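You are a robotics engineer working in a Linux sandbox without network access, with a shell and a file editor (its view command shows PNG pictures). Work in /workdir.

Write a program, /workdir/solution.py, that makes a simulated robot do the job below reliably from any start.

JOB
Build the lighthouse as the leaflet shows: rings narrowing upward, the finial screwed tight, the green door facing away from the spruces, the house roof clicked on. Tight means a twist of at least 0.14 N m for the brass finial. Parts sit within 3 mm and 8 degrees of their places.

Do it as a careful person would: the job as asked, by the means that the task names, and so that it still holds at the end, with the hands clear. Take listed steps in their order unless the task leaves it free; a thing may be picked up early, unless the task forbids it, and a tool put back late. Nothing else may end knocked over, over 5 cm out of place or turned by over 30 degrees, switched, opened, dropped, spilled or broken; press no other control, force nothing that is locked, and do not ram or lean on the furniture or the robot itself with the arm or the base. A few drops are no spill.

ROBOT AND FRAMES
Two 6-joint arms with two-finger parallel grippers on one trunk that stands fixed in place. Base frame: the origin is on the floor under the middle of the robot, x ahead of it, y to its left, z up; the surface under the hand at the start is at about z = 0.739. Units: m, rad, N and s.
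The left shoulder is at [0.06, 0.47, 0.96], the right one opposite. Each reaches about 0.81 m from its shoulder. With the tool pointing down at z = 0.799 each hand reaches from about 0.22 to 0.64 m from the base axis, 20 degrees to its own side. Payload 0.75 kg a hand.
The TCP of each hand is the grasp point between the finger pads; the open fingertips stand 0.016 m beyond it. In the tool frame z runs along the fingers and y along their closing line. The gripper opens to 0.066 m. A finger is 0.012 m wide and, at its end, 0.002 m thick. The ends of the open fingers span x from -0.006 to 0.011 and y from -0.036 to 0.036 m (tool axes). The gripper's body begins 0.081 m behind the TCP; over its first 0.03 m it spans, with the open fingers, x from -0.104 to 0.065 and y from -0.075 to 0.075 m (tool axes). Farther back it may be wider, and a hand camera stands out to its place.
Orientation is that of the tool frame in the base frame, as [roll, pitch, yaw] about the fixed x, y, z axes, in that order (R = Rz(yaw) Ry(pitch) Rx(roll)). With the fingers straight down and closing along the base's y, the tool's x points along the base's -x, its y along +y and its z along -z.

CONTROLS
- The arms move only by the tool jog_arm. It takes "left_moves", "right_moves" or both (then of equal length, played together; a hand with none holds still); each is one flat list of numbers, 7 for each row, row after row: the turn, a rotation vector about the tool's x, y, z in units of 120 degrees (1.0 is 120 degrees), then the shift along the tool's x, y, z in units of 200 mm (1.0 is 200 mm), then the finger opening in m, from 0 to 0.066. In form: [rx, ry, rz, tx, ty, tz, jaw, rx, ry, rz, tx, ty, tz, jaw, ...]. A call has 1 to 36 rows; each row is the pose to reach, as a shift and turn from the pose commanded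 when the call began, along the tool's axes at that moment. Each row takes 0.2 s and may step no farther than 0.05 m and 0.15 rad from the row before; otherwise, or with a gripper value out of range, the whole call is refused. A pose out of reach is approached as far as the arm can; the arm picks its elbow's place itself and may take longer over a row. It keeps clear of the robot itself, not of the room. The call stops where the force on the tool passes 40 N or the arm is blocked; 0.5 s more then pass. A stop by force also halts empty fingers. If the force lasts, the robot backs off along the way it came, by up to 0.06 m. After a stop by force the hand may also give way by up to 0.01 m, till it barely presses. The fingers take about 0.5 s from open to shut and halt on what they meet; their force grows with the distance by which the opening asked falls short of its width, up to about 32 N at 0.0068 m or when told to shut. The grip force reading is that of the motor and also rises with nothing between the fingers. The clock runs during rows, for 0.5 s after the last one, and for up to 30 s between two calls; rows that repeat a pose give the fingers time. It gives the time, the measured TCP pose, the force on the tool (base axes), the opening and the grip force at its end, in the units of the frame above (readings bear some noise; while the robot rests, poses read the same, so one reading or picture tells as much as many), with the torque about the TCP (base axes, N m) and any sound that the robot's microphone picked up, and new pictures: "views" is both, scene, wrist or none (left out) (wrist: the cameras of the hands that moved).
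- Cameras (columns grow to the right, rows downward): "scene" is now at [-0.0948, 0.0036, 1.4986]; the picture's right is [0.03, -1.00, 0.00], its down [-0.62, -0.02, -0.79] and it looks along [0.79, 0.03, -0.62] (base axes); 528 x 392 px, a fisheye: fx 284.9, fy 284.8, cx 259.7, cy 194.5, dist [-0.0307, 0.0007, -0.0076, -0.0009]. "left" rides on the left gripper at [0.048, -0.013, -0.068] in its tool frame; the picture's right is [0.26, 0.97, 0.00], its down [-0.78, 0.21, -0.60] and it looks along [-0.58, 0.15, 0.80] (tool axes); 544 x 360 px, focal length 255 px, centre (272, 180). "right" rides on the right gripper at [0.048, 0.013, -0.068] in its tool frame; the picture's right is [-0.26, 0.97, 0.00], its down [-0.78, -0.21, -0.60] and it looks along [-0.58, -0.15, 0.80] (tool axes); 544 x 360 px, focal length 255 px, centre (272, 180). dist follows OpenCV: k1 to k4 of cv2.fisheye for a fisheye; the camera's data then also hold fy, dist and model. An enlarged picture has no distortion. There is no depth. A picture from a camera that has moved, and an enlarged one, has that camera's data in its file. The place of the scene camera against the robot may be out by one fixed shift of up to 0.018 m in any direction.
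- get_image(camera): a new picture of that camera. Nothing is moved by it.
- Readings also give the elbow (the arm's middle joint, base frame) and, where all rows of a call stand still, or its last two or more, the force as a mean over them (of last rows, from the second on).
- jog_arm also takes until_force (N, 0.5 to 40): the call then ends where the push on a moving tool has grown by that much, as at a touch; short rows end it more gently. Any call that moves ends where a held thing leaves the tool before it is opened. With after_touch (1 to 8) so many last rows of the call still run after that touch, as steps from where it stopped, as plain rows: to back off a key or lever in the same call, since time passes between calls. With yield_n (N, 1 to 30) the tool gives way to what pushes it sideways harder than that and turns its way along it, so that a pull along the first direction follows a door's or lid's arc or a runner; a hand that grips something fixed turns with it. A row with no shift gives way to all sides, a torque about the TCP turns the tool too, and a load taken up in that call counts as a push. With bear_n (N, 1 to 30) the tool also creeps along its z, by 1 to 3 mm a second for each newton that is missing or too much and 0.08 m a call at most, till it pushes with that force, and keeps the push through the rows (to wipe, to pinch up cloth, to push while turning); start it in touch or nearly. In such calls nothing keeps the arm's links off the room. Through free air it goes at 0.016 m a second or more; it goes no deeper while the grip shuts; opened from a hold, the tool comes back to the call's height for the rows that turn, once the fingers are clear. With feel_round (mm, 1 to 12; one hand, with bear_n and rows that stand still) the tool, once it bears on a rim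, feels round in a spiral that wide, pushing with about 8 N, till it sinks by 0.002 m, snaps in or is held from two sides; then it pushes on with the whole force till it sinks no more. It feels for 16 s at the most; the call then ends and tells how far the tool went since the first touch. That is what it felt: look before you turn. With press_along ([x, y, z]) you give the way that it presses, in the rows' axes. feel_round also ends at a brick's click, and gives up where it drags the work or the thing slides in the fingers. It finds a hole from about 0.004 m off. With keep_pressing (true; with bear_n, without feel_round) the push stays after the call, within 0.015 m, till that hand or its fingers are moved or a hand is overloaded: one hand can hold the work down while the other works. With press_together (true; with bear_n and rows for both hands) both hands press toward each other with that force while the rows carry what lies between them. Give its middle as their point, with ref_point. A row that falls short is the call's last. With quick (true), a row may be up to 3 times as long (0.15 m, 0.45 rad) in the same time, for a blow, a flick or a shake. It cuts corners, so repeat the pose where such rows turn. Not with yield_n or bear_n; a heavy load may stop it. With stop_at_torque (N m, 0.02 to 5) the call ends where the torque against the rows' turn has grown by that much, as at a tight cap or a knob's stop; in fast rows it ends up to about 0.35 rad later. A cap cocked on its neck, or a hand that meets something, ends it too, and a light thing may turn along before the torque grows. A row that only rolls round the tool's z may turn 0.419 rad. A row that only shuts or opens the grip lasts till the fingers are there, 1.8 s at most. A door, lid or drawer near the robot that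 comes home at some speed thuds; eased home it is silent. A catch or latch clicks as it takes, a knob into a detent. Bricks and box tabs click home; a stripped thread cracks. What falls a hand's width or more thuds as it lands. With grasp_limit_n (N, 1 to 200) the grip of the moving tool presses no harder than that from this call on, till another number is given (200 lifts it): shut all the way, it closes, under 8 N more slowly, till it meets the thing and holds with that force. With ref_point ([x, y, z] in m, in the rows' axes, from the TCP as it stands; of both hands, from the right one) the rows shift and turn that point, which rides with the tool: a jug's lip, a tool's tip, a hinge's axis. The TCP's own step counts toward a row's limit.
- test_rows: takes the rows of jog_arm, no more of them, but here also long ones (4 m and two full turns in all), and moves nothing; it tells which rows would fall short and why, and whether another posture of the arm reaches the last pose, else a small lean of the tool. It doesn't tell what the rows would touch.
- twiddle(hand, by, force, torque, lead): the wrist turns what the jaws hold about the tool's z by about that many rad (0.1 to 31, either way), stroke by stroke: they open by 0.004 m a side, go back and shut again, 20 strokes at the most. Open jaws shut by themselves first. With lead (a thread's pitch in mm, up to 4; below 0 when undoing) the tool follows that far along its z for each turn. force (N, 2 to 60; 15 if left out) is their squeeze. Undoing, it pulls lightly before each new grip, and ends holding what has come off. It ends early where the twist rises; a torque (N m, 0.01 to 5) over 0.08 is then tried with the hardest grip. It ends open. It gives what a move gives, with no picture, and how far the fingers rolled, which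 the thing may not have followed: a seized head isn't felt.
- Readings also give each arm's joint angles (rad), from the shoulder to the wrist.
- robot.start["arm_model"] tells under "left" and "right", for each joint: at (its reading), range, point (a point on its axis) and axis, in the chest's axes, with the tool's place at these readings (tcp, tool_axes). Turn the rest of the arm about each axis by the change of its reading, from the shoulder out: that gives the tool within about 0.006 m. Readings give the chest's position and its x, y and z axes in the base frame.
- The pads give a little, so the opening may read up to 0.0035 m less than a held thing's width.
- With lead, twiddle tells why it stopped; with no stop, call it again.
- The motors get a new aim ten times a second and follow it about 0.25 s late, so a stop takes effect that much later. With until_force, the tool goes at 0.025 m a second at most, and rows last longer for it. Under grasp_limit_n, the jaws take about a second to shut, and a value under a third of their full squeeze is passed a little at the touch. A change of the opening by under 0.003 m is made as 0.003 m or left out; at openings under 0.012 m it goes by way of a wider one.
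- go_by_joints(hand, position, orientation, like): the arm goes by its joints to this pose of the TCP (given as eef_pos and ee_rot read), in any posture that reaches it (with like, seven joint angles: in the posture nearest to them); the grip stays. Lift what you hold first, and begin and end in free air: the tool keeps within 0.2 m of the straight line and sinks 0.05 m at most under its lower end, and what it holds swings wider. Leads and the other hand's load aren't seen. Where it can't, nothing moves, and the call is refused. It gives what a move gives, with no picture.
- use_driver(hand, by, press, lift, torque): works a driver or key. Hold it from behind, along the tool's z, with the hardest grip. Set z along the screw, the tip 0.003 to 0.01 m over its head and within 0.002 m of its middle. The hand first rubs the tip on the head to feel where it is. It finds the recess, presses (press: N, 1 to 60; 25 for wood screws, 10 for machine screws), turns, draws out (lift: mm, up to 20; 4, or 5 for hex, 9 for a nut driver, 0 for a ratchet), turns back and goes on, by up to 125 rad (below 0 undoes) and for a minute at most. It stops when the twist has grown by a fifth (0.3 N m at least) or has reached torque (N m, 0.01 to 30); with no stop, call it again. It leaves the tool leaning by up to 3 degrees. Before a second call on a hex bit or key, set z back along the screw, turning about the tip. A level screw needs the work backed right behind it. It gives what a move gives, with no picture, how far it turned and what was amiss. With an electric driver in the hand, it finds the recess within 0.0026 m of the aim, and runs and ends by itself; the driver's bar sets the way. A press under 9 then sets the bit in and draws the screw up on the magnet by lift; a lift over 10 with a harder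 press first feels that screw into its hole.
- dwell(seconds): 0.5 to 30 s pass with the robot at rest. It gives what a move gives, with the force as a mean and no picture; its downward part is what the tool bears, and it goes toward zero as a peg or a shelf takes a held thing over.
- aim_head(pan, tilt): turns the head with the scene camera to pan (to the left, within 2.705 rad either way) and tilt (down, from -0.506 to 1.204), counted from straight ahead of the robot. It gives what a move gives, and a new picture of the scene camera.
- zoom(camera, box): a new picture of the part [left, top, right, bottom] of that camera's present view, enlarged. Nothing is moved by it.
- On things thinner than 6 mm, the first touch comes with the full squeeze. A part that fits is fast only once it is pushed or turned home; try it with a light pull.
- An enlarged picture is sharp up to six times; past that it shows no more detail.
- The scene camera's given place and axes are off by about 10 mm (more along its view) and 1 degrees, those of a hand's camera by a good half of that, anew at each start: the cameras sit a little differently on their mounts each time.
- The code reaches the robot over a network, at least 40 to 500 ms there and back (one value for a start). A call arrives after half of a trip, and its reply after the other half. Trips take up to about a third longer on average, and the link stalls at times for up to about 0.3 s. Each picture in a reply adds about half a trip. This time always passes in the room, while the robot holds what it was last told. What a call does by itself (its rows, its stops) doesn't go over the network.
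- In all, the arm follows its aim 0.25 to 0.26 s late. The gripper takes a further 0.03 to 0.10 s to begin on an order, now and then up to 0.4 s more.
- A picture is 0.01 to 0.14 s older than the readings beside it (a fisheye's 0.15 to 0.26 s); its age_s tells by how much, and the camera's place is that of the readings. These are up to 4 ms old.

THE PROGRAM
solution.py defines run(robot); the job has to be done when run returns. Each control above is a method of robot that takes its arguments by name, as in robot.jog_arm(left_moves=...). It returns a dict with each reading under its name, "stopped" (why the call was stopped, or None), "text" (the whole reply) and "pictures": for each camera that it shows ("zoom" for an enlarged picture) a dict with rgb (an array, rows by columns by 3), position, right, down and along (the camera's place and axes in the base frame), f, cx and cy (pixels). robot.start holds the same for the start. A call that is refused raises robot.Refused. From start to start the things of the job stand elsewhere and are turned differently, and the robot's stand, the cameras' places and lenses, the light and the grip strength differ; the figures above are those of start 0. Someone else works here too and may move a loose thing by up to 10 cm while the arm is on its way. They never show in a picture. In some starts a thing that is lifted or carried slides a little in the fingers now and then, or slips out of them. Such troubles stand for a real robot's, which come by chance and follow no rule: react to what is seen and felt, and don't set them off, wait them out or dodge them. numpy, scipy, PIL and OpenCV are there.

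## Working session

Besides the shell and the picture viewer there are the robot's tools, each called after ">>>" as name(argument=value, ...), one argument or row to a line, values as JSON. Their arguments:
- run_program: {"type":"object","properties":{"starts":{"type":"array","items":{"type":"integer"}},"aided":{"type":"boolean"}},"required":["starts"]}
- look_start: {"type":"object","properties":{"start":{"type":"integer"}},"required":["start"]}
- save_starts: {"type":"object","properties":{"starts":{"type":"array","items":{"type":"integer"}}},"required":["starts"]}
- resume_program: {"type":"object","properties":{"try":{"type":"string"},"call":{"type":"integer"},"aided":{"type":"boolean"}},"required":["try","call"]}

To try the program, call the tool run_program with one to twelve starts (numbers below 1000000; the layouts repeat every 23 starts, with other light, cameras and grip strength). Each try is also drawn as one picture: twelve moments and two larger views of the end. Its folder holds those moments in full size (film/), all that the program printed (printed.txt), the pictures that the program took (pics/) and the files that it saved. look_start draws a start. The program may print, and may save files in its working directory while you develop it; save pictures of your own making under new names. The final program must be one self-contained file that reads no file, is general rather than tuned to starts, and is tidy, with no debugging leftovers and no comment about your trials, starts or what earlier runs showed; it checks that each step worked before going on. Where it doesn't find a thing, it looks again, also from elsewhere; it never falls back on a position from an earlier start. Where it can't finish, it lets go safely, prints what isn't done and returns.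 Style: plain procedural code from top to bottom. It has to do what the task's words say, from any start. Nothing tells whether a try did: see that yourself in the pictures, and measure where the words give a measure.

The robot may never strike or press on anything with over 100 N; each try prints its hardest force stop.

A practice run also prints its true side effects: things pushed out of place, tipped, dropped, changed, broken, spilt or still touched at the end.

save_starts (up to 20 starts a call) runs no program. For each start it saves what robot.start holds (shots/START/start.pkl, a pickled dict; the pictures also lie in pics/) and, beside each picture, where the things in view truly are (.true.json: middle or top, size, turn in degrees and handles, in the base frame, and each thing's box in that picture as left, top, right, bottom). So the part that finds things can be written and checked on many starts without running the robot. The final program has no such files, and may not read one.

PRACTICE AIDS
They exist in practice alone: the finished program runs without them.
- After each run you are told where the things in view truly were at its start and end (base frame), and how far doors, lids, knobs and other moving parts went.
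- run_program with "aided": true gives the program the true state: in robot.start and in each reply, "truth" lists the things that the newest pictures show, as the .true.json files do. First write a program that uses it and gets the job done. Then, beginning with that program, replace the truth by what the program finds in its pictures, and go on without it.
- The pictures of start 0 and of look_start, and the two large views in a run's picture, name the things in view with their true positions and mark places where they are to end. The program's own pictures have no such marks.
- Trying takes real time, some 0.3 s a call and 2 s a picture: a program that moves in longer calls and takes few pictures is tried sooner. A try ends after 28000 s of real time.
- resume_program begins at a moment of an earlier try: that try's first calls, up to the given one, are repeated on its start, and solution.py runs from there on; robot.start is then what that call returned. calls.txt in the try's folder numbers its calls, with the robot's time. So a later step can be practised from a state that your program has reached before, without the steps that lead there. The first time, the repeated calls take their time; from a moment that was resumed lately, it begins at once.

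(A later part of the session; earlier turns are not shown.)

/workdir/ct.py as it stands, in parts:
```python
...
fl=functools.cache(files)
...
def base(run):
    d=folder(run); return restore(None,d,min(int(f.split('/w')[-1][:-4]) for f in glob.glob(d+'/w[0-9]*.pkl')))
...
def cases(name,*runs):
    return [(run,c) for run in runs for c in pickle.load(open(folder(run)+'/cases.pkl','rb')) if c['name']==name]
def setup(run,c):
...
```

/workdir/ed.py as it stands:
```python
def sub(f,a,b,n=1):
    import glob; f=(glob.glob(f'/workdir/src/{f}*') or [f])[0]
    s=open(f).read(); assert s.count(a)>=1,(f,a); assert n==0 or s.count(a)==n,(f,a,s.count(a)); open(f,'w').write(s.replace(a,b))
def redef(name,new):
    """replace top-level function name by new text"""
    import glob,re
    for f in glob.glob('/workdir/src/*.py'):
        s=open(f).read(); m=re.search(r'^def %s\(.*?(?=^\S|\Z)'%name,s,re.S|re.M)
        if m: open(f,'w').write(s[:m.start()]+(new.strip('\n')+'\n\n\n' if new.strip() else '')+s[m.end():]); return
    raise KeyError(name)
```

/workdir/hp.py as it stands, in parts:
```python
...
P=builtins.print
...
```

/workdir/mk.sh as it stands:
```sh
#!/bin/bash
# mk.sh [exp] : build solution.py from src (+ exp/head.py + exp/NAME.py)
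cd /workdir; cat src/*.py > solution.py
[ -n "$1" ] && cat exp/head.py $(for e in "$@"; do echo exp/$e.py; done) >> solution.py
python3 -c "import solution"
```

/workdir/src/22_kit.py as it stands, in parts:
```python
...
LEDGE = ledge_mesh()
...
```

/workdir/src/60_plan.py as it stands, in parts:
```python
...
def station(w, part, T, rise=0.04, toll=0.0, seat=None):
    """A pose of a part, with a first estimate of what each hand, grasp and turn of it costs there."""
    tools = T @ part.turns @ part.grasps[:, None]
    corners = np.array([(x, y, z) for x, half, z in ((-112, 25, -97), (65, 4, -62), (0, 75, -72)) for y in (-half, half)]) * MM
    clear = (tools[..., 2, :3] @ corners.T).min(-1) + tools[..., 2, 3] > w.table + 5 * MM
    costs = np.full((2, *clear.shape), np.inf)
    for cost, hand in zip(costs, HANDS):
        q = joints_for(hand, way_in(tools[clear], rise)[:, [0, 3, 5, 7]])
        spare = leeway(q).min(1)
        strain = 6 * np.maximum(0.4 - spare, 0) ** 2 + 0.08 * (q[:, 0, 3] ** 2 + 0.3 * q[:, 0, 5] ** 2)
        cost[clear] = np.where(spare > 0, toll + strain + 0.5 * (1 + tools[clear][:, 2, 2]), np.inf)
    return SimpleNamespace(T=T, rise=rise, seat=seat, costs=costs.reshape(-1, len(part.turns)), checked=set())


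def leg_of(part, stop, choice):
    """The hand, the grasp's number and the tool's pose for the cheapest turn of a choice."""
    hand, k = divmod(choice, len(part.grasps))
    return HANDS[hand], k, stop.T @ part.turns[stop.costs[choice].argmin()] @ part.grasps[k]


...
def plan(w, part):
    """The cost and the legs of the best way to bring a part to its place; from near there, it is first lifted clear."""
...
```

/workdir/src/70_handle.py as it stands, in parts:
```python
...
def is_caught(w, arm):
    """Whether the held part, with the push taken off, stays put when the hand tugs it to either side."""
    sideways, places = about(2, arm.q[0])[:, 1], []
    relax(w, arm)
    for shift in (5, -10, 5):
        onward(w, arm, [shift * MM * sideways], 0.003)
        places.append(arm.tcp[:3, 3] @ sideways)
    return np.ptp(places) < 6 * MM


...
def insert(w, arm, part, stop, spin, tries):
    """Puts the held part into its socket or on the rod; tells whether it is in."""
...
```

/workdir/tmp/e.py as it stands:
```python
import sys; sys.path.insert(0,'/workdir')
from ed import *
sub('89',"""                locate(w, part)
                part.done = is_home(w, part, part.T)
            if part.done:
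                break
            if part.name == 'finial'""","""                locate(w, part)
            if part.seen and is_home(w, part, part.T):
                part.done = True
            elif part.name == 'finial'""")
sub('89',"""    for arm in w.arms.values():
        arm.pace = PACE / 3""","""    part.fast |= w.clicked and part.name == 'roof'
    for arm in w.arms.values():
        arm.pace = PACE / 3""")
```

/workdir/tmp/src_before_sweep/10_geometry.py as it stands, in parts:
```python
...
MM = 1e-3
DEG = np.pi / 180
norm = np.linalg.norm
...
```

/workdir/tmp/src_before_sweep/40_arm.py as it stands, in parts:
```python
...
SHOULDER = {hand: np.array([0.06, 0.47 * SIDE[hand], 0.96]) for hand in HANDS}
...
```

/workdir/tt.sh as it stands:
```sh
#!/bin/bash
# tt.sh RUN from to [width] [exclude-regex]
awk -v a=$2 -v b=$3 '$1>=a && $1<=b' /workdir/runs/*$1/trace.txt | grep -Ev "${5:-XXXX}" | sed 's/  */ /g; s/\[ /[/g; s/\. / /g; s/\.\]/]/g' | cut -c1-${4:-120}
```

```bash
cd /workdir && python3 - <<'E'
from ed import *
sub('70','for shift in (5, -10, 5):','for shift in (5, -10, 10, -5):')
sub('70','return np.ptp(places) < 6 * MM','return np.ptp(places) < 5 * MM')
sub('60','''        cost[clear] = np.where(spare > 0, toll''','''        if seat and seat.name == 'finial':  # a far-reaching arm is too unsteady for the stud
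            strain += 60 * max(norm((T[:3, 3] - SHOULDER[hand])[:2]) - 0.55, 0)
        cost[clear] = np.where(spare > 0, toll''')
E
./mk.sh full; cat tmp/p3.py; cat > tmp/p5.py <<'E'
import sys; sys.path.insert(0,'/workdir')
from ct import *
for run in sys.argv[1:]:
    for r,c in [x for x in cases('take',run) if base(run).parts[x[1]['part']].name=='finial'][:1]:
        w,arm,part=setup(r,c); cost,chain=S.plan(w,part)
        P(run,round(cost,1),[(leg_of(part,a,ch)[0],np.round(b.T[:3,3],2).tolist(),round(b.T[2,2],1),round(np.arccos(-leg_of(part,b,ch)[2][2,2])/DEG)) for ch,a,b in chain])
E
python3 tmp/p5.py 030_start37 030_start41 030_start43 030_start44 030_start45 027_start24 027_start26 027_start33 2>&1 | grep -v "^plan" | cut -c1-200
```

```text
# whole plan offline from the head detection of a run
import sys,time; sys.path.insert(0,'/workdir')
from ct import *
run=sys.argv[1]; d=folder(run); k=min(int(f.split('/w')[-1][:-4]) for f in glob.glob(d+'/w[0-9]*.pkl'))
w=base(run); w.parts=new_kit(w.size); f=f'/workdir/tmp/det_{run}.pkl'
if not os.path.exists(f): S.find_parts(w,scene(run,k)); pickle.dump([p.T for p in w.parts],open(f,'wb'))
for p,T in zip(w.parts,pickle.load(open(f,'rb'))): p.T=T
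out=[]; t0=time.time()
w.parts[:6]=hardest_first(w,w.parts[:6]); out.append(''.join(p.name[:2] for p in w.parts[:6]))
for p in w.parts:
    for _ in range(4):
        r=tow_for(w)
        if not r: break
        A,B=links(r[0].hand,r[1][[3,-1]])[0]; place_ledge(w,B@inv(A)@w.ledge); out.append(f'TOW{np.round((B-A)[:2,3]/MM).astype(int).tolist()}')
    t=time.time(); c,ch=plan(w,p); d=''
    for choice,a,b in ch:
        h,k,A=leg_of(p,a,choice); B=leg_of(p,b,choice)[2]; d+=f' g{k//528}{h[0]}{np.arccos(-A[2,2])/DEG:.0f}>{np.arccos(-B[2,2])/DEG:.0f}'+'H'*(b.seat is not None and b.seat is not p)
    up=(b.T-goal_of(w,p))[2,3] if ch else 0
    if c>4.5 or len(ch)>1 or up>.011: out.append(f'{p.name}(t{np.arccos(np.clip(p.T[2,2],-1,1))/DEG:.0f}) c{c:.1f}{d}'+(f' up{up*1e3:.0f}' if up else ''))
    p.T=goal_of(w,p); p.done=True
P(run,f'{time.time()-t0:.0f}s rod',[round(norm((goal_of(w,p)[:3,3]-SHOULDER[h])[:2]),2).item() for h in HANDS],' | '.join(out))
/workdir/tmp/p5.py:6: RuntimeWarning: invalid value encountered in arccos
  P(run,round(cost,1),[(leg_of(part,a,ch)[0],np.round(b.T[:3,3],2).tolist(),round(b.T[2,2],1),round(np.arccos(-leg_of(part,b,ch)[2][2,2])/DEG)) for ch,a,b in chain])
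Traceback (most recent call last):
  File "/workdir/tmp/p5.py", line 6, in <module>
    P(run,round(cost,1),[(leg_of(part,a,ch)[0],np.round(b.T[:3,3],2).tolist(),round(b.T[2,2],1),round(np.arccos(-leg_of(part,b,ch)[2][2,2])/DEG)) for ch,a,b in chain])
                                                                                                ~~~~~^^^^^^^^^^^^^^^^^^^^^^^^^^^^^^^^^^^^^^^^^^^
ValueError: cannot convert float NaN to integer
```

```bash
cd /workdir && sed -i 's/round(np.arccos(-leg_of(part,b,ch)\[2\]\[2,2\])\/DEG)/round(np.arccos(min(1,-leg_of(part,b,ch)[2][2,2]))\/DEG)/; s/round(b.T\[2,2\],1)/round(float(b.T[2,2]),1)/' tmp/p5.py; python3 tmp/p5.py 030_start37 030_start41 030_start43 030_start44 030_start45 027_start24 027_start26 027_start33 2>&1 | grep -v "^plan" | cut -c1-200
```

```text
030_start37 1.3 [('right', [0.38, -0.08, 0.95], 1.0, 0)]
030_start41 5.5 [('right', [0.34, 0.08, 0.94], 1.0, 23)]
030_start43 4.8 [('right', [0.29, -0.07, 0.74], 1.0, 0), ('left', [0.35, 0.09, 0.95], 1.0, 15)]
030_start44 5.0 [('right', [0.3, -0.07, 0.73], 1.0, 0), ('left', [0.38, 0.07, 0.93], 1.0, 15)]
030_start45 1.4 [('right', [0.35, -0.05, 0.93], 1.0, 0)]
027_start24 5.3 [('right', [0.29, -0.12, 0.74], 1.0, 0), ('left', [0.45, 0.08, 0.94], 1.0, 30)]
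027_start26 4.9 [('right', [0.29, -0.09, 0.74], 1.0, 0), ('left', [0.38, 0.07, 0.95], 1.0, 22)]
027_start33 1.9 [('right', [0.31, 0.03, 0.94], 1.0, 15)]
```

```bash
cd /workdir && python3 - <<'E'
from ed import *
sub('60','strain += 60 *','strain += 90 *')
E
./mk.sh full; grep -H "left the tool" runs/0{19,20,21,27,30}*/trace.txt | grep "~" | cut -c1-100
```

```text
runs/019_start0/trace.txt:885    ~ jog_arm stopped in row 7 (left hand): the held thing left the too
runs/020_start6/trace.txt:92    ~ jog_arm stopped in row 36 (right hand): the held thing left the to
runs/021_start1/trace.txt:102    ~ jog_arm stopped in row 28 (right hand): the held thing left the t
runs/021_start11/trace.txt:548    ~ jog_arm stopped in row 5 (left hand): the held thing left the to
runs/021_start11/trace.txt:550    ~ jog_arm stopped in row 1 (left hand): the held thing left the to
runs/021_start8/trace.txt:1129    ~ jog_arm stopped in row 8 (right hand): the held thing left the t
runs/027_start26/trace.txt:1071    ~ jog_arm stopped in row 5 (left hand): the held thing left the t
runs/027_start26/trace.txt:1121    ~ jog_arm stopped in row 7 (left hand): the held thing left the t
runs/027_start26/trace.txt:1179    ~ jog_arm stopped in row 6 (left hand): the held thing left the t
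runs/027_start33/trace.txt:814    ~ jog_arm stopped in row 5 (left hand): the held thing left the to
```

>>> run_program(
  starts=[35,36,38,39,42,63],
  aided=true,
)

```text
start 35: the program ran to its end; ended at 2564 s after 1209 calls; force stops 1, the hardest at 40 N; side effects: none; picture: runs/031_start35/film.png
truly, at the start (base frame, m): granite ledge middle [0.559, 0.025, 0.842], turned 123.0 degrees; tower plinth middle [0.493, 0.243, 0.758], turned 5.0 degrees; large red ring middle [0.567, 0.311, 0.762], turned -92.0 degrees; large white ring middle [0.424, 0.421, 0.745], turned -98.0 degrees; medium red ring middle [0.646, 0.229, 0.762], turned -92.0 degrees; medium white ring middle [0.481, 0.336, 0.762], turned 86.0 degrees; small red ring middle [0.713, 0.379, 0.745], turned -123.0 degrees; small white ring middle [0.59, 0.211, 0.762], turned -96.0 degrees; railed gallery middle [0.515, 0.404, 0.761], turned -154.0 degrees; amber lens middle [0.457, -0.263, 0.763], turned -172.0 degrees; lantern window middle [0.395, -0.241, 0.748], turned -150.0 degrees; lantern dome middle [0.649, 0.307, 0.761], turned -92.0 degrees; keeper house middle [0.571, -0.2, 0.769], turned -92.0 degrees; brick chimney middle [0.475, -0.19, 0.768], turned 136.0 degrees; oil shed middle [0.443, -0.409, 0.753], turned -102.0 degrees; toy spruce middle [0.666, -0.157, 0.77], turned 9.0 degrees
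truly, at the end (base frame, m): granite ledge middle [0.4, -0.097, 0.842], turned 31.0 degrees; large red ring middle [0.321, -0.11, 0.777], turned 103.0 degrees; large white ring middle [0.322, -0.11, 0.797], turned -174.0 degrees; medium red ring middle [0.322, -0.111, 0.816], turned 133.0 degrees; medium white ring middle [0.321, -0.111, 0.836], turned 91.0 degrees; small red ring middle [0.322, -0.11, 0.855], turned 179.0 degrees; railed gallery middle [0.322, -0.111, 0.894], turned -144.0 degrees; amber lens middle [0.321, -0.111, 0.905], turned -123.0 degrees; lantern window middle [0.32, -0.111, 0.906], turned -179.0 degrees; lantern dome middle [0.322, -0.111, 0.929], turned -122.0 degrees; keeper house middle [0.422, -0.113, 0.768], turned 31.0 degrees; brick chimney middle [0.423, -0.112, 0.808], turned 122.0 degrees; oil shed middle [0.489, -0.086, 0.768], turned -149.0 degrees; toy spruce middle [0.38, -0.044, 0.779], turned -42.0 degrees; toy spruce middle [0.468, -0.03, 0.779], turned -54.0 degrees; toy spruce middle [0.419, -0.023, 0.779], turned 85.0 degrees
1210 calls 4762s cpu 289s 639MB; 94 bell post: stopped in row 33 (right hand): the held thing left the too; 100 right arm: stopped in row 26 (right hand): the force on the tool passe; 116 ledge moved 200.4; 132 ledge moved 12.5; 254 spruce: no grasp leads to its place; 366 sweep spruce right [-40.6  34.1   0. ] lean 14 h 37; 413 spruce: a pose was out of reach; 434 spruce: stopped in row 10 (left hand): the held thing left the tool; t; 718 medium white ring: it is not where it was; 1134 finial: stopped in row 29 (right hand): the held thing left the tool; ; 1154 ledge moved 49.6; 1209 The lighthouse is built.

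start 36: the program ran to its end; ended at 1936 s after 1003 calls; force stops 0; side effects: none; picture: runs/031_start36/film.png
truly, at the start (base frame, m): granite ledge middle [0.477, 0.033, 0.844], turned -91.0 degrees; tower plinth middle [0.441, 0.228, 0.757], turned 22.0 degrees; large red ring middle [0.544, 0.317, 0.761], turned -94.0 degrees; large white ring middle [0.414, 0.412, 0.756], turned 34.0 degrees; medium red ring middle [0.631, 0.161, 0.744], turned -124.0 degrees; medium white ring middle [0.405, 0.328, 0.754], turned 74.0 degrees; small red ring middle [0.7, 0.375, 0.753], turned 68.0 degrees; small white ring middle [0.654, 0.242, 0.761], turned 59.0 degrees; railed gallery middle [0.55, 0.398, 0.761], turned -94.0 degrees; amber lens middle [0.341, -0.206, 0.746], turned 32.0 degrees; lantern window middle [0.346, -0.237, 0.747], turned 177.0 degrees; lantern dome middle [0.629, 0.311, 0.761], turned -94.0 degrees; keeper house middle [0.48, -0.182, 0.768], turned -70.0 degrees; brick chimney middle [0.425, -0.291, 0.767], turned -115.0 degrees; oil shed middle [0.504, -0.405, 0.752], turned 175.0 degrees; toy spruce middle [0.544, -0.136, 0.769], turned -43.0 degrees
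truly, at the end (base frame, m): granite ledge middle [0.38, 0.041, 0.844], turned -34.0 degrees; tower plinth middle [0.333, 0.108, 0.761], turned -13.0 degrees; large red ring middle [0.333, 0.108, 0.777], turned 80.0 degrees; large white ring middle [0.333, 0.108, 0.797], turned 79.0 degrees; medium red ring middle [0.333, 0.108, 0.817], turned 153.0 degrees; medium white ring middle [0.333, 0.109, 0.838], turned -63.0 degrees; small red ring middle [0.333, 0.109, 0.858], turned -129.0 degrees; railed gallery middle [0.333, 0.109, 0.898], turned -124.0 degrees; lantern window middle [0.333, 0.108, 0.91], turned -64.0 degrees; lantern dome middle [0.333, 0.109, 0.934], turned -124.0 degrees; keeper house middle [0.375, 0.014, 0.767], turned -34.0 degrees; oil shed middle [0.429, -0.037, 0.768], turned 146.0 degrees; toy spruce middle [0.458, 0.055, 0.779], turned -67.0 degrees; toy spruce middle [0.472, 0.006, 0.779], turned -50.0 degrees; toy spruce middle [0.42, 0.083, 0.779], turned 49.0 degrees; fog bell middle [0.299, 0.03, 0.772], turned 70.0 degrees
1004 calls 3508s cpu 230s 504MB; 1003 The lighthouse is built.

start 38: the program ran to its end; ended at 2076 s after 1039 calls; force stops 0; side effects: none; picture: runs/031_start38/film.png
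truly, at the start (base frame, m): granite ledge middle [0.477, -0.007, 0.855], turned -9.0 degrees; tower plinth middle [0.411, 0.172, 0.769], turned 1.0 degrees; large red ring middle [0.527, 0.273, 0.773], turned -89.0 degrees; large white ring middle [0.396, 0.415, 0.764], turned -154.0 degrees; medium red ring middle [0.636, 0.17, 0.773], turned -111.0 degrees; medium white ring middle [0.436, 0.312, 0.773], turned 128.0 degrees; small red ring middle [0.623, 0.358, 0.773], turned 112.0 degrees; small white ring middle [0.503, 0.18, 0.773], turned 168.0 degrees; railed gallery middle [0.518, 0.343, 0.772], turned 115.0 degrees; amber lens middle [0.363, -0.339, 0.757], turned 107.0 degrees; lantern window middle [0.419, -0.241, 0.776], turned -112.0 degrees; lantern dome middle [0.611, 0.275, 0.772], turned -89.0 degrees; keeper house middle [0.58, -0.168, 0.772], turned 113.0 degrees; brick chimney middle [0.361, -0.411, 0.762], turned 41.0 degrees; oil shed middle [0.473, -0.481, 0.76], turned 89.0 degrees; toy spruce middle [0.656, -0.18, 0.781], turned 106.0 degrees
truly, at the end (base frame, m): granite ledge middle [0.386, -0.022, 0.855], turned 10.0 degrees; tower plinth middle [0.306, -0.006, 0.772], turned -127.0 degrees; large red ring middle [0.306, -0.006, 0.788], turned -135.0 degrees; large white ring middle [0.306, -0.006, 0.808], turned -18.0 degrees; medium red ring middle [0.306, -0.006, 0.828], turned 174.0 degrees; medium white ring middle [0.306, -0.006, 0.849], turned 37.0 degrees; small red ring middle [0.306, -0.006, 0.869], turned 44.0 degrees; railed gallery middle [0.306, -0.006, 0.908], turned 52.0 degrees; amber lens middle [0.306, -0.007, 0.919], turned -126.0 degrees; lantern window middle [0.306, -0.008, 0.921], turned -64.0 degrees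; lantern dome middle [0.306, -0.006, 0.944], turned -128.0 degrees; keeper house middle [0.4, -0.045, 0.779], turned 10.0 degrees; brick chimney middle [0.4, -0.045, 0.82], turned 12.0 degrees; oil shed middle [0.475, -0.044, 0.78], turned -171.0 degrees; toy spruce middle [0.386, 0.036, 0.791], turned 159.0 degrees; toy spruce middle [0.475, 0.016, 0.791], turned -117.0 degrees
1040 calls 3946s cpu 265s 496MB; 101 ledge moved 20.4; 114 shed: it is not where it was; 832 finial: it is not on the stud; 965 finial: stopped in row 2 (right hand): the held thing left the tool; t; 975 ledge moved 14.5; 983 finial: stopped in row 17 (right hand): the held thing left the tool; ; 993 ledge moved 3.1; 1039 The lighthouse is built.

start 39: the program ran to its end; ended at 2119 s after 1045 calls; force stops 0; side effects: none; picture: runs/031_start39/film.png
truly, at the start (base frame, m): granite ledge middle [0.522, -0.017, 0.849], turned 4.0 degrees; tower plinth middle [0.483, 0.17, 0.75], turned 82.0 degrees; large red ring middle [0.505, 0.308, 0.771], turned -164.0 degrees; large white ring middle [0.387, 0.431, 0.763], turned -33.0 degrees; medium red ring middle [0.639, 0.173, 0.754], turned 121.0 degrees; medium white ring middle [0.379, 0.268, 0.754], turned 82.0 degrees; small red ring middle [0.637, 0.399, 0.771], turned -138.0 degrees; small white ring middle [0.558, 0.19, 0.763], turned -140.0 degrees; railed gallery middle [0.525, 0.394, 0.77], turned -87.0 degrees; amber lens middle [0.37, -0.202, 0.755], turned -145.0 degrees; lantern window middle [0.396, -0.226, 0.759], turned -85.0 degrees; lantern dome middle [0.631, 0.289, 0.77], turned -77.0 degrees; keeper house middle [0.517, -0.204, 0.777], turned 28.0 degrees; brick chimney middle [0.419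, -0.374, 0.76], turned -87.0 degrees; oil shed middle [0.699, -0.339, 0.761], turned -50.0 degrees; toy spruce middle [0.644, -0.181, 0.784], turned -87.0 degrees
truly, at the end (base frame, m): granite ledge middle [0.465, -0.041, 0.849], turned 25.0 degrees; large red ring middle [0.387, -0.046, 0.785], turned 115.0 degrees; large white ring middle [0.387, -0.046, 0.805], turned -125.0 degrees; medium red ring middle [0.386, -0.045, 0.824], turned 109.0 degrees; medium white ring middle [0.387, -0.046, 0.844], turned -31.0 degrees; small red ring middle [0.386, -0.046, 0.863], turned 172.0 degrees; railed gallery middle [0.386, -0.046, 0.901], turned -77.0 degrees; amber lens middle [0.386, -0.046, 0.912], turned -81.0 degrees; lantern window middle [0.387, -0.047, 0.913], turned 158.0 degrees; lantern dome middle [0.387, -0.046, 0.936], turned -133.0 degrees; keeper house middle [0.484, -0.06, 0.777], turned 24.0 degrees; brick chimney middle [0.485, -0.06, 0.816], turned -156.0 degrees; oil shed middle [0.554, -0.04, 0.777], turned 25.0 degrees; toy spruce middle [0.539, 0.017, 0.788], turned -19.0 degrees; toy spruce middle [0.451, 0.013, 0.788], turned -44.0 degrees; toy spruce middle [0.492, 0.03, 0.788], turned -12.0 degrees
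1046 calls 4128s cpu 244s 503MB; 106 shed: stopped in row 19 (right hand): the held thing left the tool; th; 127 ledge moved 94.2; 522 large white ring: stopped in row 12 (left hand): the held thing left t; 1045 The lighthouse is built.

start 42: the program ran to its end; ended at 3991 s after 1392 calls; force stops 0; side effects: lh plinth on the floor; picture: runs/031_start42/film.png
truly, at the start (base frame, m): granite ledge middle [0.523, -0.04, 0.85], turned -174.0 degrees; tower plinth middle [0.422, 0.166, 0.762], turned -111.0 degrees; large red ring middle [0.548, 0.265, 0.768], turned -88.0 degrees; large white ring middle [0.393, 0.405, 0.751], turned 11.0 degrees; medium red ring middle [0.599, 0.107, 0.751], turned 152.0 degrees; medium white ring middle [0.453, 0.269, 0.768], turned -54.0 degrees; small red ring middle [0.607, 0.345, 0.768], turned 102.0 degrees; small white ring middle [0.511, 0.17, 0.768], turned -176.0 degrees; railed gallery middle [0.545, 0.345, 0.768], turned -88.0 degrees; amber lens middle [0.38, -0.253, 0.752], turned 73.0 degrees; lantern window middle [0.424, -0.342, 0.754], turned -45.0 degrees; lantern dome middle [0.612, 0.226, 0.768], turned 154.0 degrees; keeper house middle [0.547, -0.249, 0.775], turned 20.0 degrees; brick chimney middle [0.453, -0.285, 0.774], turned -106.0 degrees; oil shed middle [0.633, -0.46, 0.759], turned 13.0 degrees; toy spruce middle [0.598, -0.185, 0.776], turned 25.0 degrees
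truly, at the end (base frame, m): granite ledge middle [0.353, 0.274, 0.859], turned -105.0 degrees; large red ring middle [0.55, 0.264, 0.768], turned -87.0 degrees; large white ring middle [0.401, 0.417, 0.751], turned 24.0 degrees; medium red ring middle [0.599, 0.107, 0.751], turned 152.0 degrees; medium white ring middle [0.498, 0.261, 0.768], turned -45.0 degrees; small red ring middle [0.608, 0.345, 0.768], turned 103.0 degrees; small white ring middle [0.515, 0.17, 0.768], turned -175.0 degrees; railed gallery middle [0.547, 0.345, 0.768], turned -87.0 degrees; amber lens middle [0.38, -0.253, 0.752], turned 73.0 degrees; lantern window middle [0.424, -0.342, 0.754], turned -45.0 degrees; lantern dome middle [0.614, 0.227, 0.768], turned 155.0 degrees; keeper house middle [0.547, -0.249, 0.775], turned 20.0 degrees; oil shed middle [0.175, 0.309, 0.754], turned 81.0 degrees; toy spruce middle [0.306, 0.08, 0.753], turned 25.0 degrees; toy spruce middle [0.435, -0.189, 0.776], turned -57.0 degrees; toy spruce middle [0.667, -0.345, 0.782], turned -88.0 degrees
1393 calls 5663s cpu 1584s 682MB; : a pose was out of reach; 867 NOT DONE spruce; 869 spruce: a pose was out of reach; 890 spruce: a pose was out of reach; 964 shed: it is nowhere to be seen; 1033 shed: it is nowhere to be seen; 1102 shed: it is nowhere to be seen; 1171 shed: it is nowhere to be seen; 1240 shed: it is nowhere to be seen; 1309 shed: it is nowhere to be seen; 1378 shed: it is nowhere to be seen; 1392 NOT DONE shed; t.zoom(camera='scene', box=[int(edge) for edge in (*centre - half, *centre + half)])['pictures']['zoom']
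           ~~~~~~~~~~~~^^^^^^^^^^^^^^^^^^^^^^^^^^^^^^^^^^^^^^^^^^^^^^^^^^^^^^^^^^^^^^^^^^^^^^^^^^^^^^
  File "solution.py", line 2223, in f
    if len(LOG) > CAP[0] or t - T0 > CAP[1] or sum('NOT DONE' in x for x in SHORT) >= CAP[2]: raise SystemError('cap')
                                                                                              ^^^^^^^^^^^^^^^^^^^^^^^^
SystemError: cap

start 63: the program ran to its end; ended at 2254 s after 995 calls; force stops 0; side effects: none; picture: runs/031_start63/film.png
truly, at the start (base frame, m): granite ledge middle [0.538, 0.018, 0.841], turned 161.0 degrees; tower plinth middle [0.552, 0.196, 0.757], turned 141.0 degrees; large red ring middle [0.584, 0.294, 0.761], turned -96.0 degrees; large white ring middle [0.46, 0.398, 0.755], turned 121.0 degrees; medium red ring middle [0.632, 0.197, 0.761], turned 174.0 degrees; medium white ring middle [0.502, 0.304, 0.761], turned -96.0 degrees; small red ring middle [0.66, 0.384, 0.761], turned 57.0 degrees; small white ring middle [0.683, 0.115, 0.744], turned 7.0 degrees; railed gallery middle [0.423, 0.318, 0.744], turned 73.0 degrees; amber lens middle [0.34, -0.206, 0.746], turned 74.0 degrees; lantern window middle [0.376, -0.264, 0.747], turned -111.0 degrees; lantern dome middle [0.678, 0.306, 0.761], turned 4.0 degrees; keeper house middle [0.635, -0.323, 0.768], turned 53.0 degrees; brick chimney middle [0.371, -0.311, 0.75], turned -77.0 degrees; oil shed middle [0.487, -0.373, 0.769], turned 157.0 degrees; toy spruce middle [0.631, -0.165, 0.769], turned 117.0 degrees
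truly, at the end (base frame, m): granite ledge middle [0.391, -0.037, 0.841], turned 76.0 degrees; large red ring middle [0.345, -0.102, 0.776], turned -47.0 degrees; large white ring middle [0.345, -0.102, 0.796], turned -94.0 degrees; medium red ring middle [0.345, -0.102, 0.816], turned -163.0 degrees; medium white ring middle [0.345, -0.102, 0.835], turned 137.0 degrees; small red ring middle [0.345, -0.102, 0.855], turned 32.0 degrees; small white ring middle [0.345, -0.102, 0.875], turned -119.0 degrees; railed gallery middle [0.345, -0.102, 0.894], turned -178.0 degrees; amber lens middle [0.345, -0.102, 0.905], turned 92.0 degrees; lantern window middle [0.344, -0.103, 0.906], turned -59.0 degrees; lantern dome middle [0.345, -0.102, 0.929], turned -45.0 degrees; keeper house middle [0.419, -0.033, 0.767], turned 75.0 degrees; brick chimney middle [0.419, -0.033, 0.808], turned -105.0 degrees; oil shed middle [0.447, 0.033, 0.768], turned 76.0 degrees; toy spruce middle [0.34, -0.013, 0.778], turned 85.0 degrees; toy spruce middle [0.353, 0.03, 0.778], turned -96.0 degrees
996 calls 3999s cpu 208s 496MB; 103 ledge moved 39.6; 702 ledge moved 5.9; 705 gallery: it is not where it was; 995 The lighthouse is built.
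```

```bash
cd /workdir; grep -v -E "^[0-9]+ +(on|appr|found|saved|inhand|seat|refine|sits|grip)" runs/031_start42/trace.txt | cut -c1-170 | head -70
```

```text
75 calibrated 0.963337601615776 0.7393587735428861 [ 1.5 -8.4 -9.6 11.1 56.3 11.9 -0.4  3.4  3.1 -3.3 -1.5 -1.9 12.6] [ -3.4  -8.7   8.6  20.   44.1 -12.6   0.2  -2.8   3
86 plan bell post 2.4  g0.3r-38>-38G0
86 plan spruce 0.9  g0.1r-22>-23G0
86 plan spruce 1.0  g0.1r-23>-23G0
86 plan spruce 0.6  g0.1r-8>-8G0
86 plan shed 1.2  g0.1r-15>-15G0
86 plan house 2.0  g1.0r23>23G0
86 tow right [-165.  -45.    0.] [ -0.   0. -39.] over 2.83>0.46
94    ~ jog_arm stopped in row 12 (right hand): the held thing left the tool; the commanded pose is now the measured one
94 PRINT bell post: stopped in row 12 (right hand): the held thing left the tool; the commanded pose is now the measured one
96 let go [-0.1 -0.2 -0.1] rot [-0.1  0.1  0. ] F [-1.5 -2.2  0.5] M [0.06, 0.01, 0.07] roll -0.003 gap 0.0 grip 25.4
114 PRINT ledge moved 59.2
114 towed off by [130.7  11.7  -0. ] [ 0. -0. 25.] [0.751, 0.626]
114 tow right [-135.    0.   -0.] [ -0.   0. -28.] over 1.85>0.35
122    ~ jog_arm stopped in row 15 (right hand): the held thing left the tool; the commanded pose is now the measured one
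122 PRINT bell post: stopped in row 15 (right hand): the held thing left the tool; the commanded pose is now the measured one
124 let go [-0.3 -0.1  0.4] rot [-0.  -0.1 -0.1] F [-0.3 -0.7  0.4] M [0.01, 0.03, 0.03] roll 0.012 gap 0.0 grip 25.3
142 PRINT ledge moved 68.0
142 towed off by [ 84.7 -24.1   0. ] [ 0.  -0.  12.4] [0.737, 0.571]
142 tow right [-90.  30.  -0.] [ -0.    0.  -16.7] over 1.19>0.28
151 let go [ 14.9 -17.4  -3. ] rot [-0.9 -0.1 -2.6] F [  3.8 -12.9   1.3] M [-0.1, -0.01, -0.03] roll 0.058 gap 7.1 grip 33.1
157 ledge moved 2.0
168 plan bell post 2.0  g0.5r30>30G0
168 plan house 1.0  g0.1r-8>-7G0
168 plan shed 1.2  g0.1r-15>-15G0
168 plan spruce 0.9  g0.1r-15>-15G0
168 plan spruce 1.0  g0.1r-23>-22G0
168 plan spruce 0.7  g0.1r-8>-7G0
168 towed off by [-1.1  0.7  0. ] [ 0.  -0.  -2.2] [0.66, 0.525]
168 ===== bell post 441s
168 plan bell post 1.9  g0.1r-38>-37G0
170 inspect [-2.8  1.5  2.3] [-0.   0.  -3.5] 0.86 tilt 0
170 plan bell post 1.9  g0.2r-37>-37G0
172 inspect [-0.2  1.9  0.2] [0.  0.  2.9] 0.82 tilt 0
172 plan bell post 1.8  g0.2r-37>-37G0
184 enter q [1.05, 0.94, 1.03, -0.73, 1.04, 1.6] give 1.32
194 let go [1.2 0.2 9.9] rot [-0.2 -0.2 -0.1] F [-9.4 -9.8 11.3] M [-0.32, 0.12, -0.12] roll 0.113 gap 16.7 grip 33.2
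212 PRINT ledge moved 110.4
213 confirm False [0.1, 0.0]
213 PRINT unconfirmed bell post
213 tow right [45. 75. -0.] [ 0.  -0.  18.2] over 0.41>0.04
226 PRINT ledge moved 120.6
240 PRINT ledge moved 148.2
251 plan shed 1.0  g0.1r0>-0G0
251 plan house 0.5  g0.0r-0>0G0
251 plan spruce 0.6  g0.1r-0>0G0
251 plan spruce 1.0  g0.1r-15>-15G0
251 plan spruce 1.0  g0.1r23>22G0
251 towed off by [-225.9  -67.5    0. ] [ -0.    0.  -85.8] [0.613, 0.355]
251 ===== spruce 678s
251 plan spruce 1.0  g0.1r-15>-15G0
253 inspect [-1.4  1.3  0.7] [-0.   0.  -0.9] 0.81 tilt 0
253 plan spruce 0.9  g0.1r-15>-15G0
263 PRINT spruce: the ledge is not where it was
267 PRINT right arm: the ledge is not where it was
270 PRINT right arm: the ledge is not where it was
271 let go [-0.9  0.4  0.7] rot [0.1 0.4 0.3] F [ 0.3  0.7 -2.4] M [-0.09, 0.01, -0.01] roll -0.002 gap 25.5 grip 32.9
289 PRINT ledge moved 68.2
289 --- try 2 spruce
301 PRINT ledge moved 10.8
312 plan spruce 5.5  g1.4l18>-83G0
314 inspect [ 0.3 -0.5  0.5] [ 1.6 -2.4 -0.2] 0.93 tilt 100
314 plan spruce 5.4  g1.4l18>-83G0
326 enter q [-0.68, 0.84, 1.67, -1.34, 1.51, 2.49] give 0.84
337 let go [0.3 1.5 2.2] rot [-0.   0.1  0.2] F [-3.3  4.   7.2] M [0.08, 0.05, -0.04] roll 0.084 gap 19.4 grip 33.4
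355 PRINT ledge moved 17.2
356 confirm True [0.89, 0.11]
356 ===== shed 982s
356 plan shed 1.1  g0.1r-7>-8G0
358 inspect [-2.7  2.2  1.1] [-0.   0.  -0.5] 0.83 tilt 0
```

View /workdir/runs/031_start42/film.png

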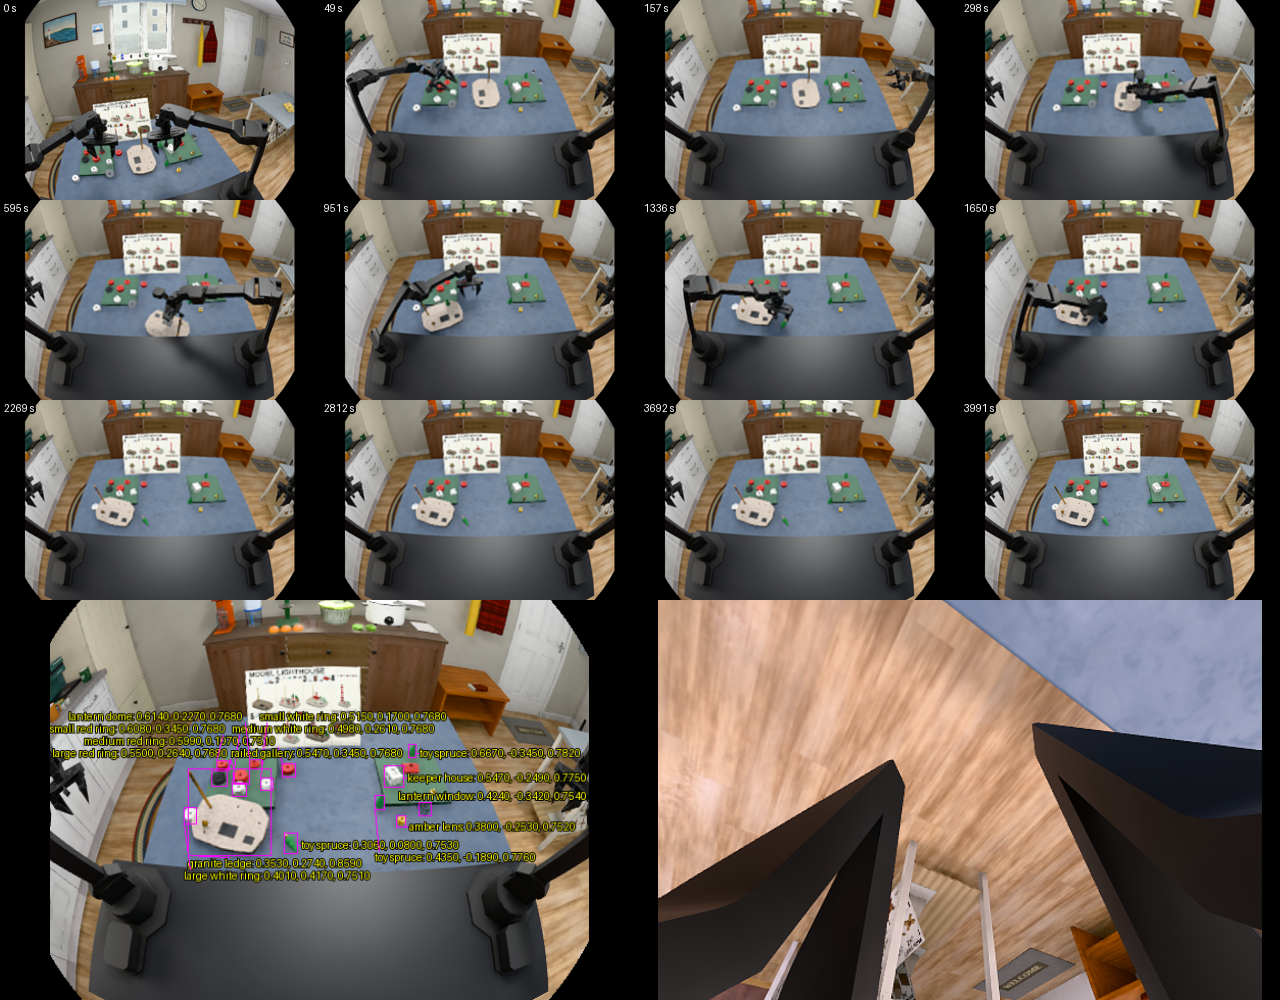

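```bash
cd /workdir && ./tt.sh 031_start42 180 242 150 | grep -v saved; cat > tmp/lt.py <<'E'
import sys; sys.path.insert(0,'/workdir')
from ct import *
run=sys.argv[1]; F,L=fl(run); last=None; hand=sys.argv[4]
for i in range(int(sys.argv[2]),int(sys.argv[3])):
    r=L[i][2]; s=''
    if L[i][0] not in('zoom','get_image') and hand+'_eef_pos' in r: s=f"{L[i][0]} rows {len(L[i][1].get(hand+'_moves',[]))//7} {np.round(r[hand+'_eef_pos'],3)} F {r[hand+'_contact_force']} q {r[hand+'_joint angles']} gap {r[hand+'_finger_gap']}"
    t=[t for t in r.get('truth') or [] if t['name']=='granite ledge']
    if r['pictures'] and t and (now:=(np.round(t[0]['centre'],3).tolist(),t[0]['yaw'],t[0]['tilt']))!=last: s+=f' LEDGE {now}'; last=now
    if s: P(i,s)
E
python3 tmp/lt.py 031_start42 178 242 right | cut -c1-190
```

```text
180 on 25.0 [697.4 -414.5 808.2] lag -9.2 F [2.4 -0.4 -2.2]
182 inhand [1.2 -0.3 0.6] [1.4 0.6 -1.1] 0.78
182 seat [-0.1 0 0.3] [0 0.1 -0 ] [(209, 0.97)]
184 inhand [0 -0.1 0 ] [0.2 -0.2 -0.2] 0.79
184 seat [-0.3 0.1 0.4] [-0 0 -0] [(202, 0.98)]
184 enter q [1.05, 0.94, 1.03, -0.73, 1.04, 1.6] give 1.32
187 appr [-0.5 -0.8 1.9] aim [0 0] rot [0 -0.1 -0.1] F [-1.8 -3.5 1 ]
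188 on -2.6 [0.1 0.5 1.2] lag 1.4 F [-2 -4.7 1 ]
189 on -2.6 [0.2 0.4 -1.2] lag 1.6 F [-2 -2.5 1.5]
190 on -2.6 [-0.1 -0 -5.4] lag 0.0 F [-3.3 -4.4 1.2]
191 on -5.3 [0 0.2 -10.4] lag 0.3 F [-3.2 -3.6 1.1]
192 on -5.3 [0.3 0.1 -11.3] lag 4.7 F [-5 -4.7 4.6]
193 on -5.3 [1.2 0.2 -11.4] lag 9.9 F [-9.4 -9.8 11.3]
194 inhand [0.4 -0 -0.5] [0.4 2.4 -0.2] 0.73
194 sits True [0.6 0.3 0.4] [-0.1 2.3 -0.1]
194 let go [1.2 0.2 9.9] rot [-0.2 -0.2 -0.1] F [-9.4 -9.8 11.3] M [-0.32, 0.12, -0.12] roll 0.113 gap 16.7 grip 33.2
196 grip 0.04892693920780879 () gap 48.6 off [-5.9 1.4 -3 ] F [-2.5 -4.4 1 ]
212 PRINT ledge moved 110.4
213 confirm False [0.1, 0.0]
213 PRINT unconfirmed bell post
213 tow right [45 75 -0] [0 -0 18.2] over 0.41>0.04
226 PRINT ledge moved 120.6
240 PRINT ledge moved 148.2
178 jog_arm rows 2 [ 0.7 -0.4  0.8] F [-4.8, -1.8, 1.3] q [0.182, 0.934, 0.0, 1.182, -0.648, 0.463, 0.965] gap 0.0167
179 jog_arm rows 7 [ 0.7 -0.4  0.8] F [4.5, 0.8, -3.1] q [0.18, 0.915, 0.0, 1.192, -0.634, 0.478, 0.944] gap 0.0167
180 jog_arm rows 5 [ 0.7 -0.4  0.8] F [2.4, -0.4, -2.2] q [0.178, 0.866, 0.0, 1.197, -0.578, 0.518, 0.88] gap 0.0167
181 jog_arm rows 32 [ 0.4 -0.   0.9] F [0.3, 0.8, 1.1] q [1.052, 0.782, 0.0, 1.218, -0.763, 1.009, 1.618] gap 0.0167
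182  LEDGE ([0.39, -0.014, 0.85], 138.0, 0)
183 jog_arm rows 6 [ 0.5 -0.   0.8] F [-3.1, -3.9, 0.0] q [1.051, 0.946, 0.0, 1.028, -0.761, 1.0, 1.616] gap 0.0167
185 jog_arm rows 3 [ 0.5 -0.   0.8] F [0.2, 0.0, 0.0] q [1.051, 0.951, 0.0, 1.028, -0.763, 0.99, 1.627] gap 0.0167
186 jog_arm rows 4 [ 0.5 -0.   0.8] F [-1.4, -2.0, 1.4] q [1.051, 0.96, 0.0, 1.044, -0.768, 0.965, 1.641] gap 0.0167
187 jog_arm rows 2 [ 0.5 -0.   0.8] F [-1.8, -3.5, 1.0] q [1.051, 0.965, 0.0, 1.044, -0.775, 0.967, 1.651] gap 0.0167
188 jog_arm rows 3 [ 0.5 -0.   0.8] F [-2.0, -4.7, 1.0] q [1.051, 0.972, 0.0, 1.03, -0.77, 0.974, 1.642] gap 0.0167
189 jog_arm rows 3 [ 0.5 -0.   0.8] F [-2.0, -2.5, 1.5] q [1.051, 0.977, 0.0, 1.026, -0.77, 0.974, 1.644] gap 0.0167
190 jog_arm rows 3 [ 0.5 -0.   0.8] F [-3.3, -4.4, 1.2] q [1.049, 0.986, 0.0, 1.025, -0.77, 0.972, 1.646] gap 0.0167
191 jog_arm rows 4 [ 0.5 -0.   0.8] F [-3.2, -3.6, 1.1] q [1.049, 0.997, 0.0, 1.023, -0.775, 0.965, 1.655] gap 0.0167
192 jog_arm rows 4 [ 0.5 -0.   0.8] F [-5.0, -4.7, 4.6] q [1.049, 0.998, 0.0, 1.023, -0.778, 0.963, 1.66] gap 0.0167
193 jog_arm rows 4 [ 0.5 -0.   0.8] F [-9.4, -9.8, 11.3] q [1.049, 0.998, 0.0, 1.025, -0.784, 0.958, 1.66] gap 0.0167
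195 jog_arm rows 2 [ 0.5 -0.   0.8] F [-3.8, -5.6, 0.0] q [1.049, 1.0, 0.0, 1.019, -0.778, 0.965, 1.656] gap 0.0167
196 jog_arm rows 2 [ 0.5 -0.   0.8] F [-2.3, -3.8, 1.2] q [1.047, 0.997, 0.0, 1.007, -0.78, 0.976, 1.649] gap 0.0486
197 jog_arm rows 12 [0.4 0.  0.8] F [2.8, 5.1, -1.2] q [1.1, 0.902, 0.0, 1.075, -0.77, 1.037, 1.66] gap 0.0486
198  LEDGE ([0.381, -0.028, 0.852], 135.0, 2)
199 jog_arm rows 33 [ 0.3 -0.7  1. ] F [2.7, -2.5, 1.1] q [-0.845, -0.225, 0.0, 2.026, -0.012, 1.299, -0.138] gap 0.0486
200 go_by_joints rows 0 [ 0.2 -0.7  1. ] F [-0.9, 0.9, -0.7] q [-0.838, -0.225, 0.0, 2.028, -0.003, 1.346, -0.136] gap 0.0486
201  LEDGE ([0.365, -0.05, 0.852], 120.0, 1)
202  LEDGE ([0.362, -0.056, 0.852], 118.0, 2)
203  LEDGE ([0.364, -0.051, 0.852], 118.0, 2)
204  LEDGE ([0.361, -0.053, 0.853], 117.0, 2)
205  LEDGE ([0.362, -0.052, 0.852], 118.0, 1)
206  LEDGE ([0.36, -0.056, 0.852], 115.0, 1)
207  LEDGE ([0.355, -0.056, 0.856], 114.0, 3)
208  LEDGE ([0.357, -0.058, 0.852], 113.0, 2)
209  LEDGE ([0.356, -0.06, 0.853], 115.0, 2)
210  LEDGE ([0.356, -0.059, 0.852], 115.0, 2)
211  LEDGE ([0.357, -0.056, 0.852], 115.0, 1)
212  LEDGE ([0.355, -0.059, 0.852], 113.0, 1)
213  LEDGE ([0.316, -0.095, 0.853], 84.0, 2)
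214 jog_arm rows 28 [ 0.3 -0.1  0.8] F [0.0, 0.0, 0.4] q [1.321, 0.787, 0.0, 1.536, -0.962, 1.438, 2.405] gap 0.0656
215  LEDGE ([0.278, -0.105, 0.855], 63.0, 3)
216  LEDGE ([0.273, -0.106, 0.855], 61.0, 4)
217  LEDGE ([0.275, -0.105, 0.855], 60.0, 3)
218  LEDGE ([0.272, -0.106, 0.855], 59.0, 3)
219  LEDGE ([0.274, -0.105, 0.855], 59.0, 3)
220  LEDGE ([0.273, -0.105, 0.855], 58.0, 3)
221  LEDGE ([0.272, -0.105, 0.855], 57.0, 3)
222  LEDGE ([0.269, -0.105, 0.855], 57.0, 3)
223  LEDGE ([0.27, -0.105, 0.854], 56.0, 3)
224  LEDGE ([0.268, -0.105, 0.855], 55.0, 3)
225  LEDGE ([0.266, -0.105, 0.855], 54.0, 3)
226  LEDGE ([0.262, -0.104, 0.855], 52.0, 3)
227 jog_arm rows 28 [ 0.3 -0.7  1. ] F [2.3, -3.1, 1.3] q [-0.829, -0.216, 0.0, 2.018, -0.016, 1.299, -0.127] gap 0.0656
228 go_by_joints rows 0 [ 0.3 -0.7  1. ] F [2.1, -1.2, 1.0] q [-0.833, -0.216, 0.0, 2.021, -0.005, 1.342, -0.134] gap 0.0656
229  LEDGE ([0.256, -0.098, 0.854], 45.0, 2)
230  LEDGE ([0.256, -0.097, 0.854], 45.0, 2)
231  LEDGE ([0.258, -0.098, 0.853], 46.0, 2)
232  LEDGE ([0.256, -0.097, 0.853], 45.0, 2)
233  LEDGE ([0.255, -0.097, 0.853], 45.0, 2)
234  LEDGE ([0.257, -0.097, 0.853], 45.0, 2)
236  LEDGE ([0.256, -0.096, 0.854], 44.0, 2)
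237  LEDGE ([0.257, -0.096, 0.854], 45.0, 2)
238  LEDGE ([0.255, -0.095, 0.854], 45.0, 2)
239  LEDGE ([0.255, -0.095, 0.854], 44.0, 2)
240  LEDGE ([0.256, -0.096, 0.853], 44.0, 2)
241  LEDGE ([0.256, -0.091, 0.853], 43.0, 2)
```

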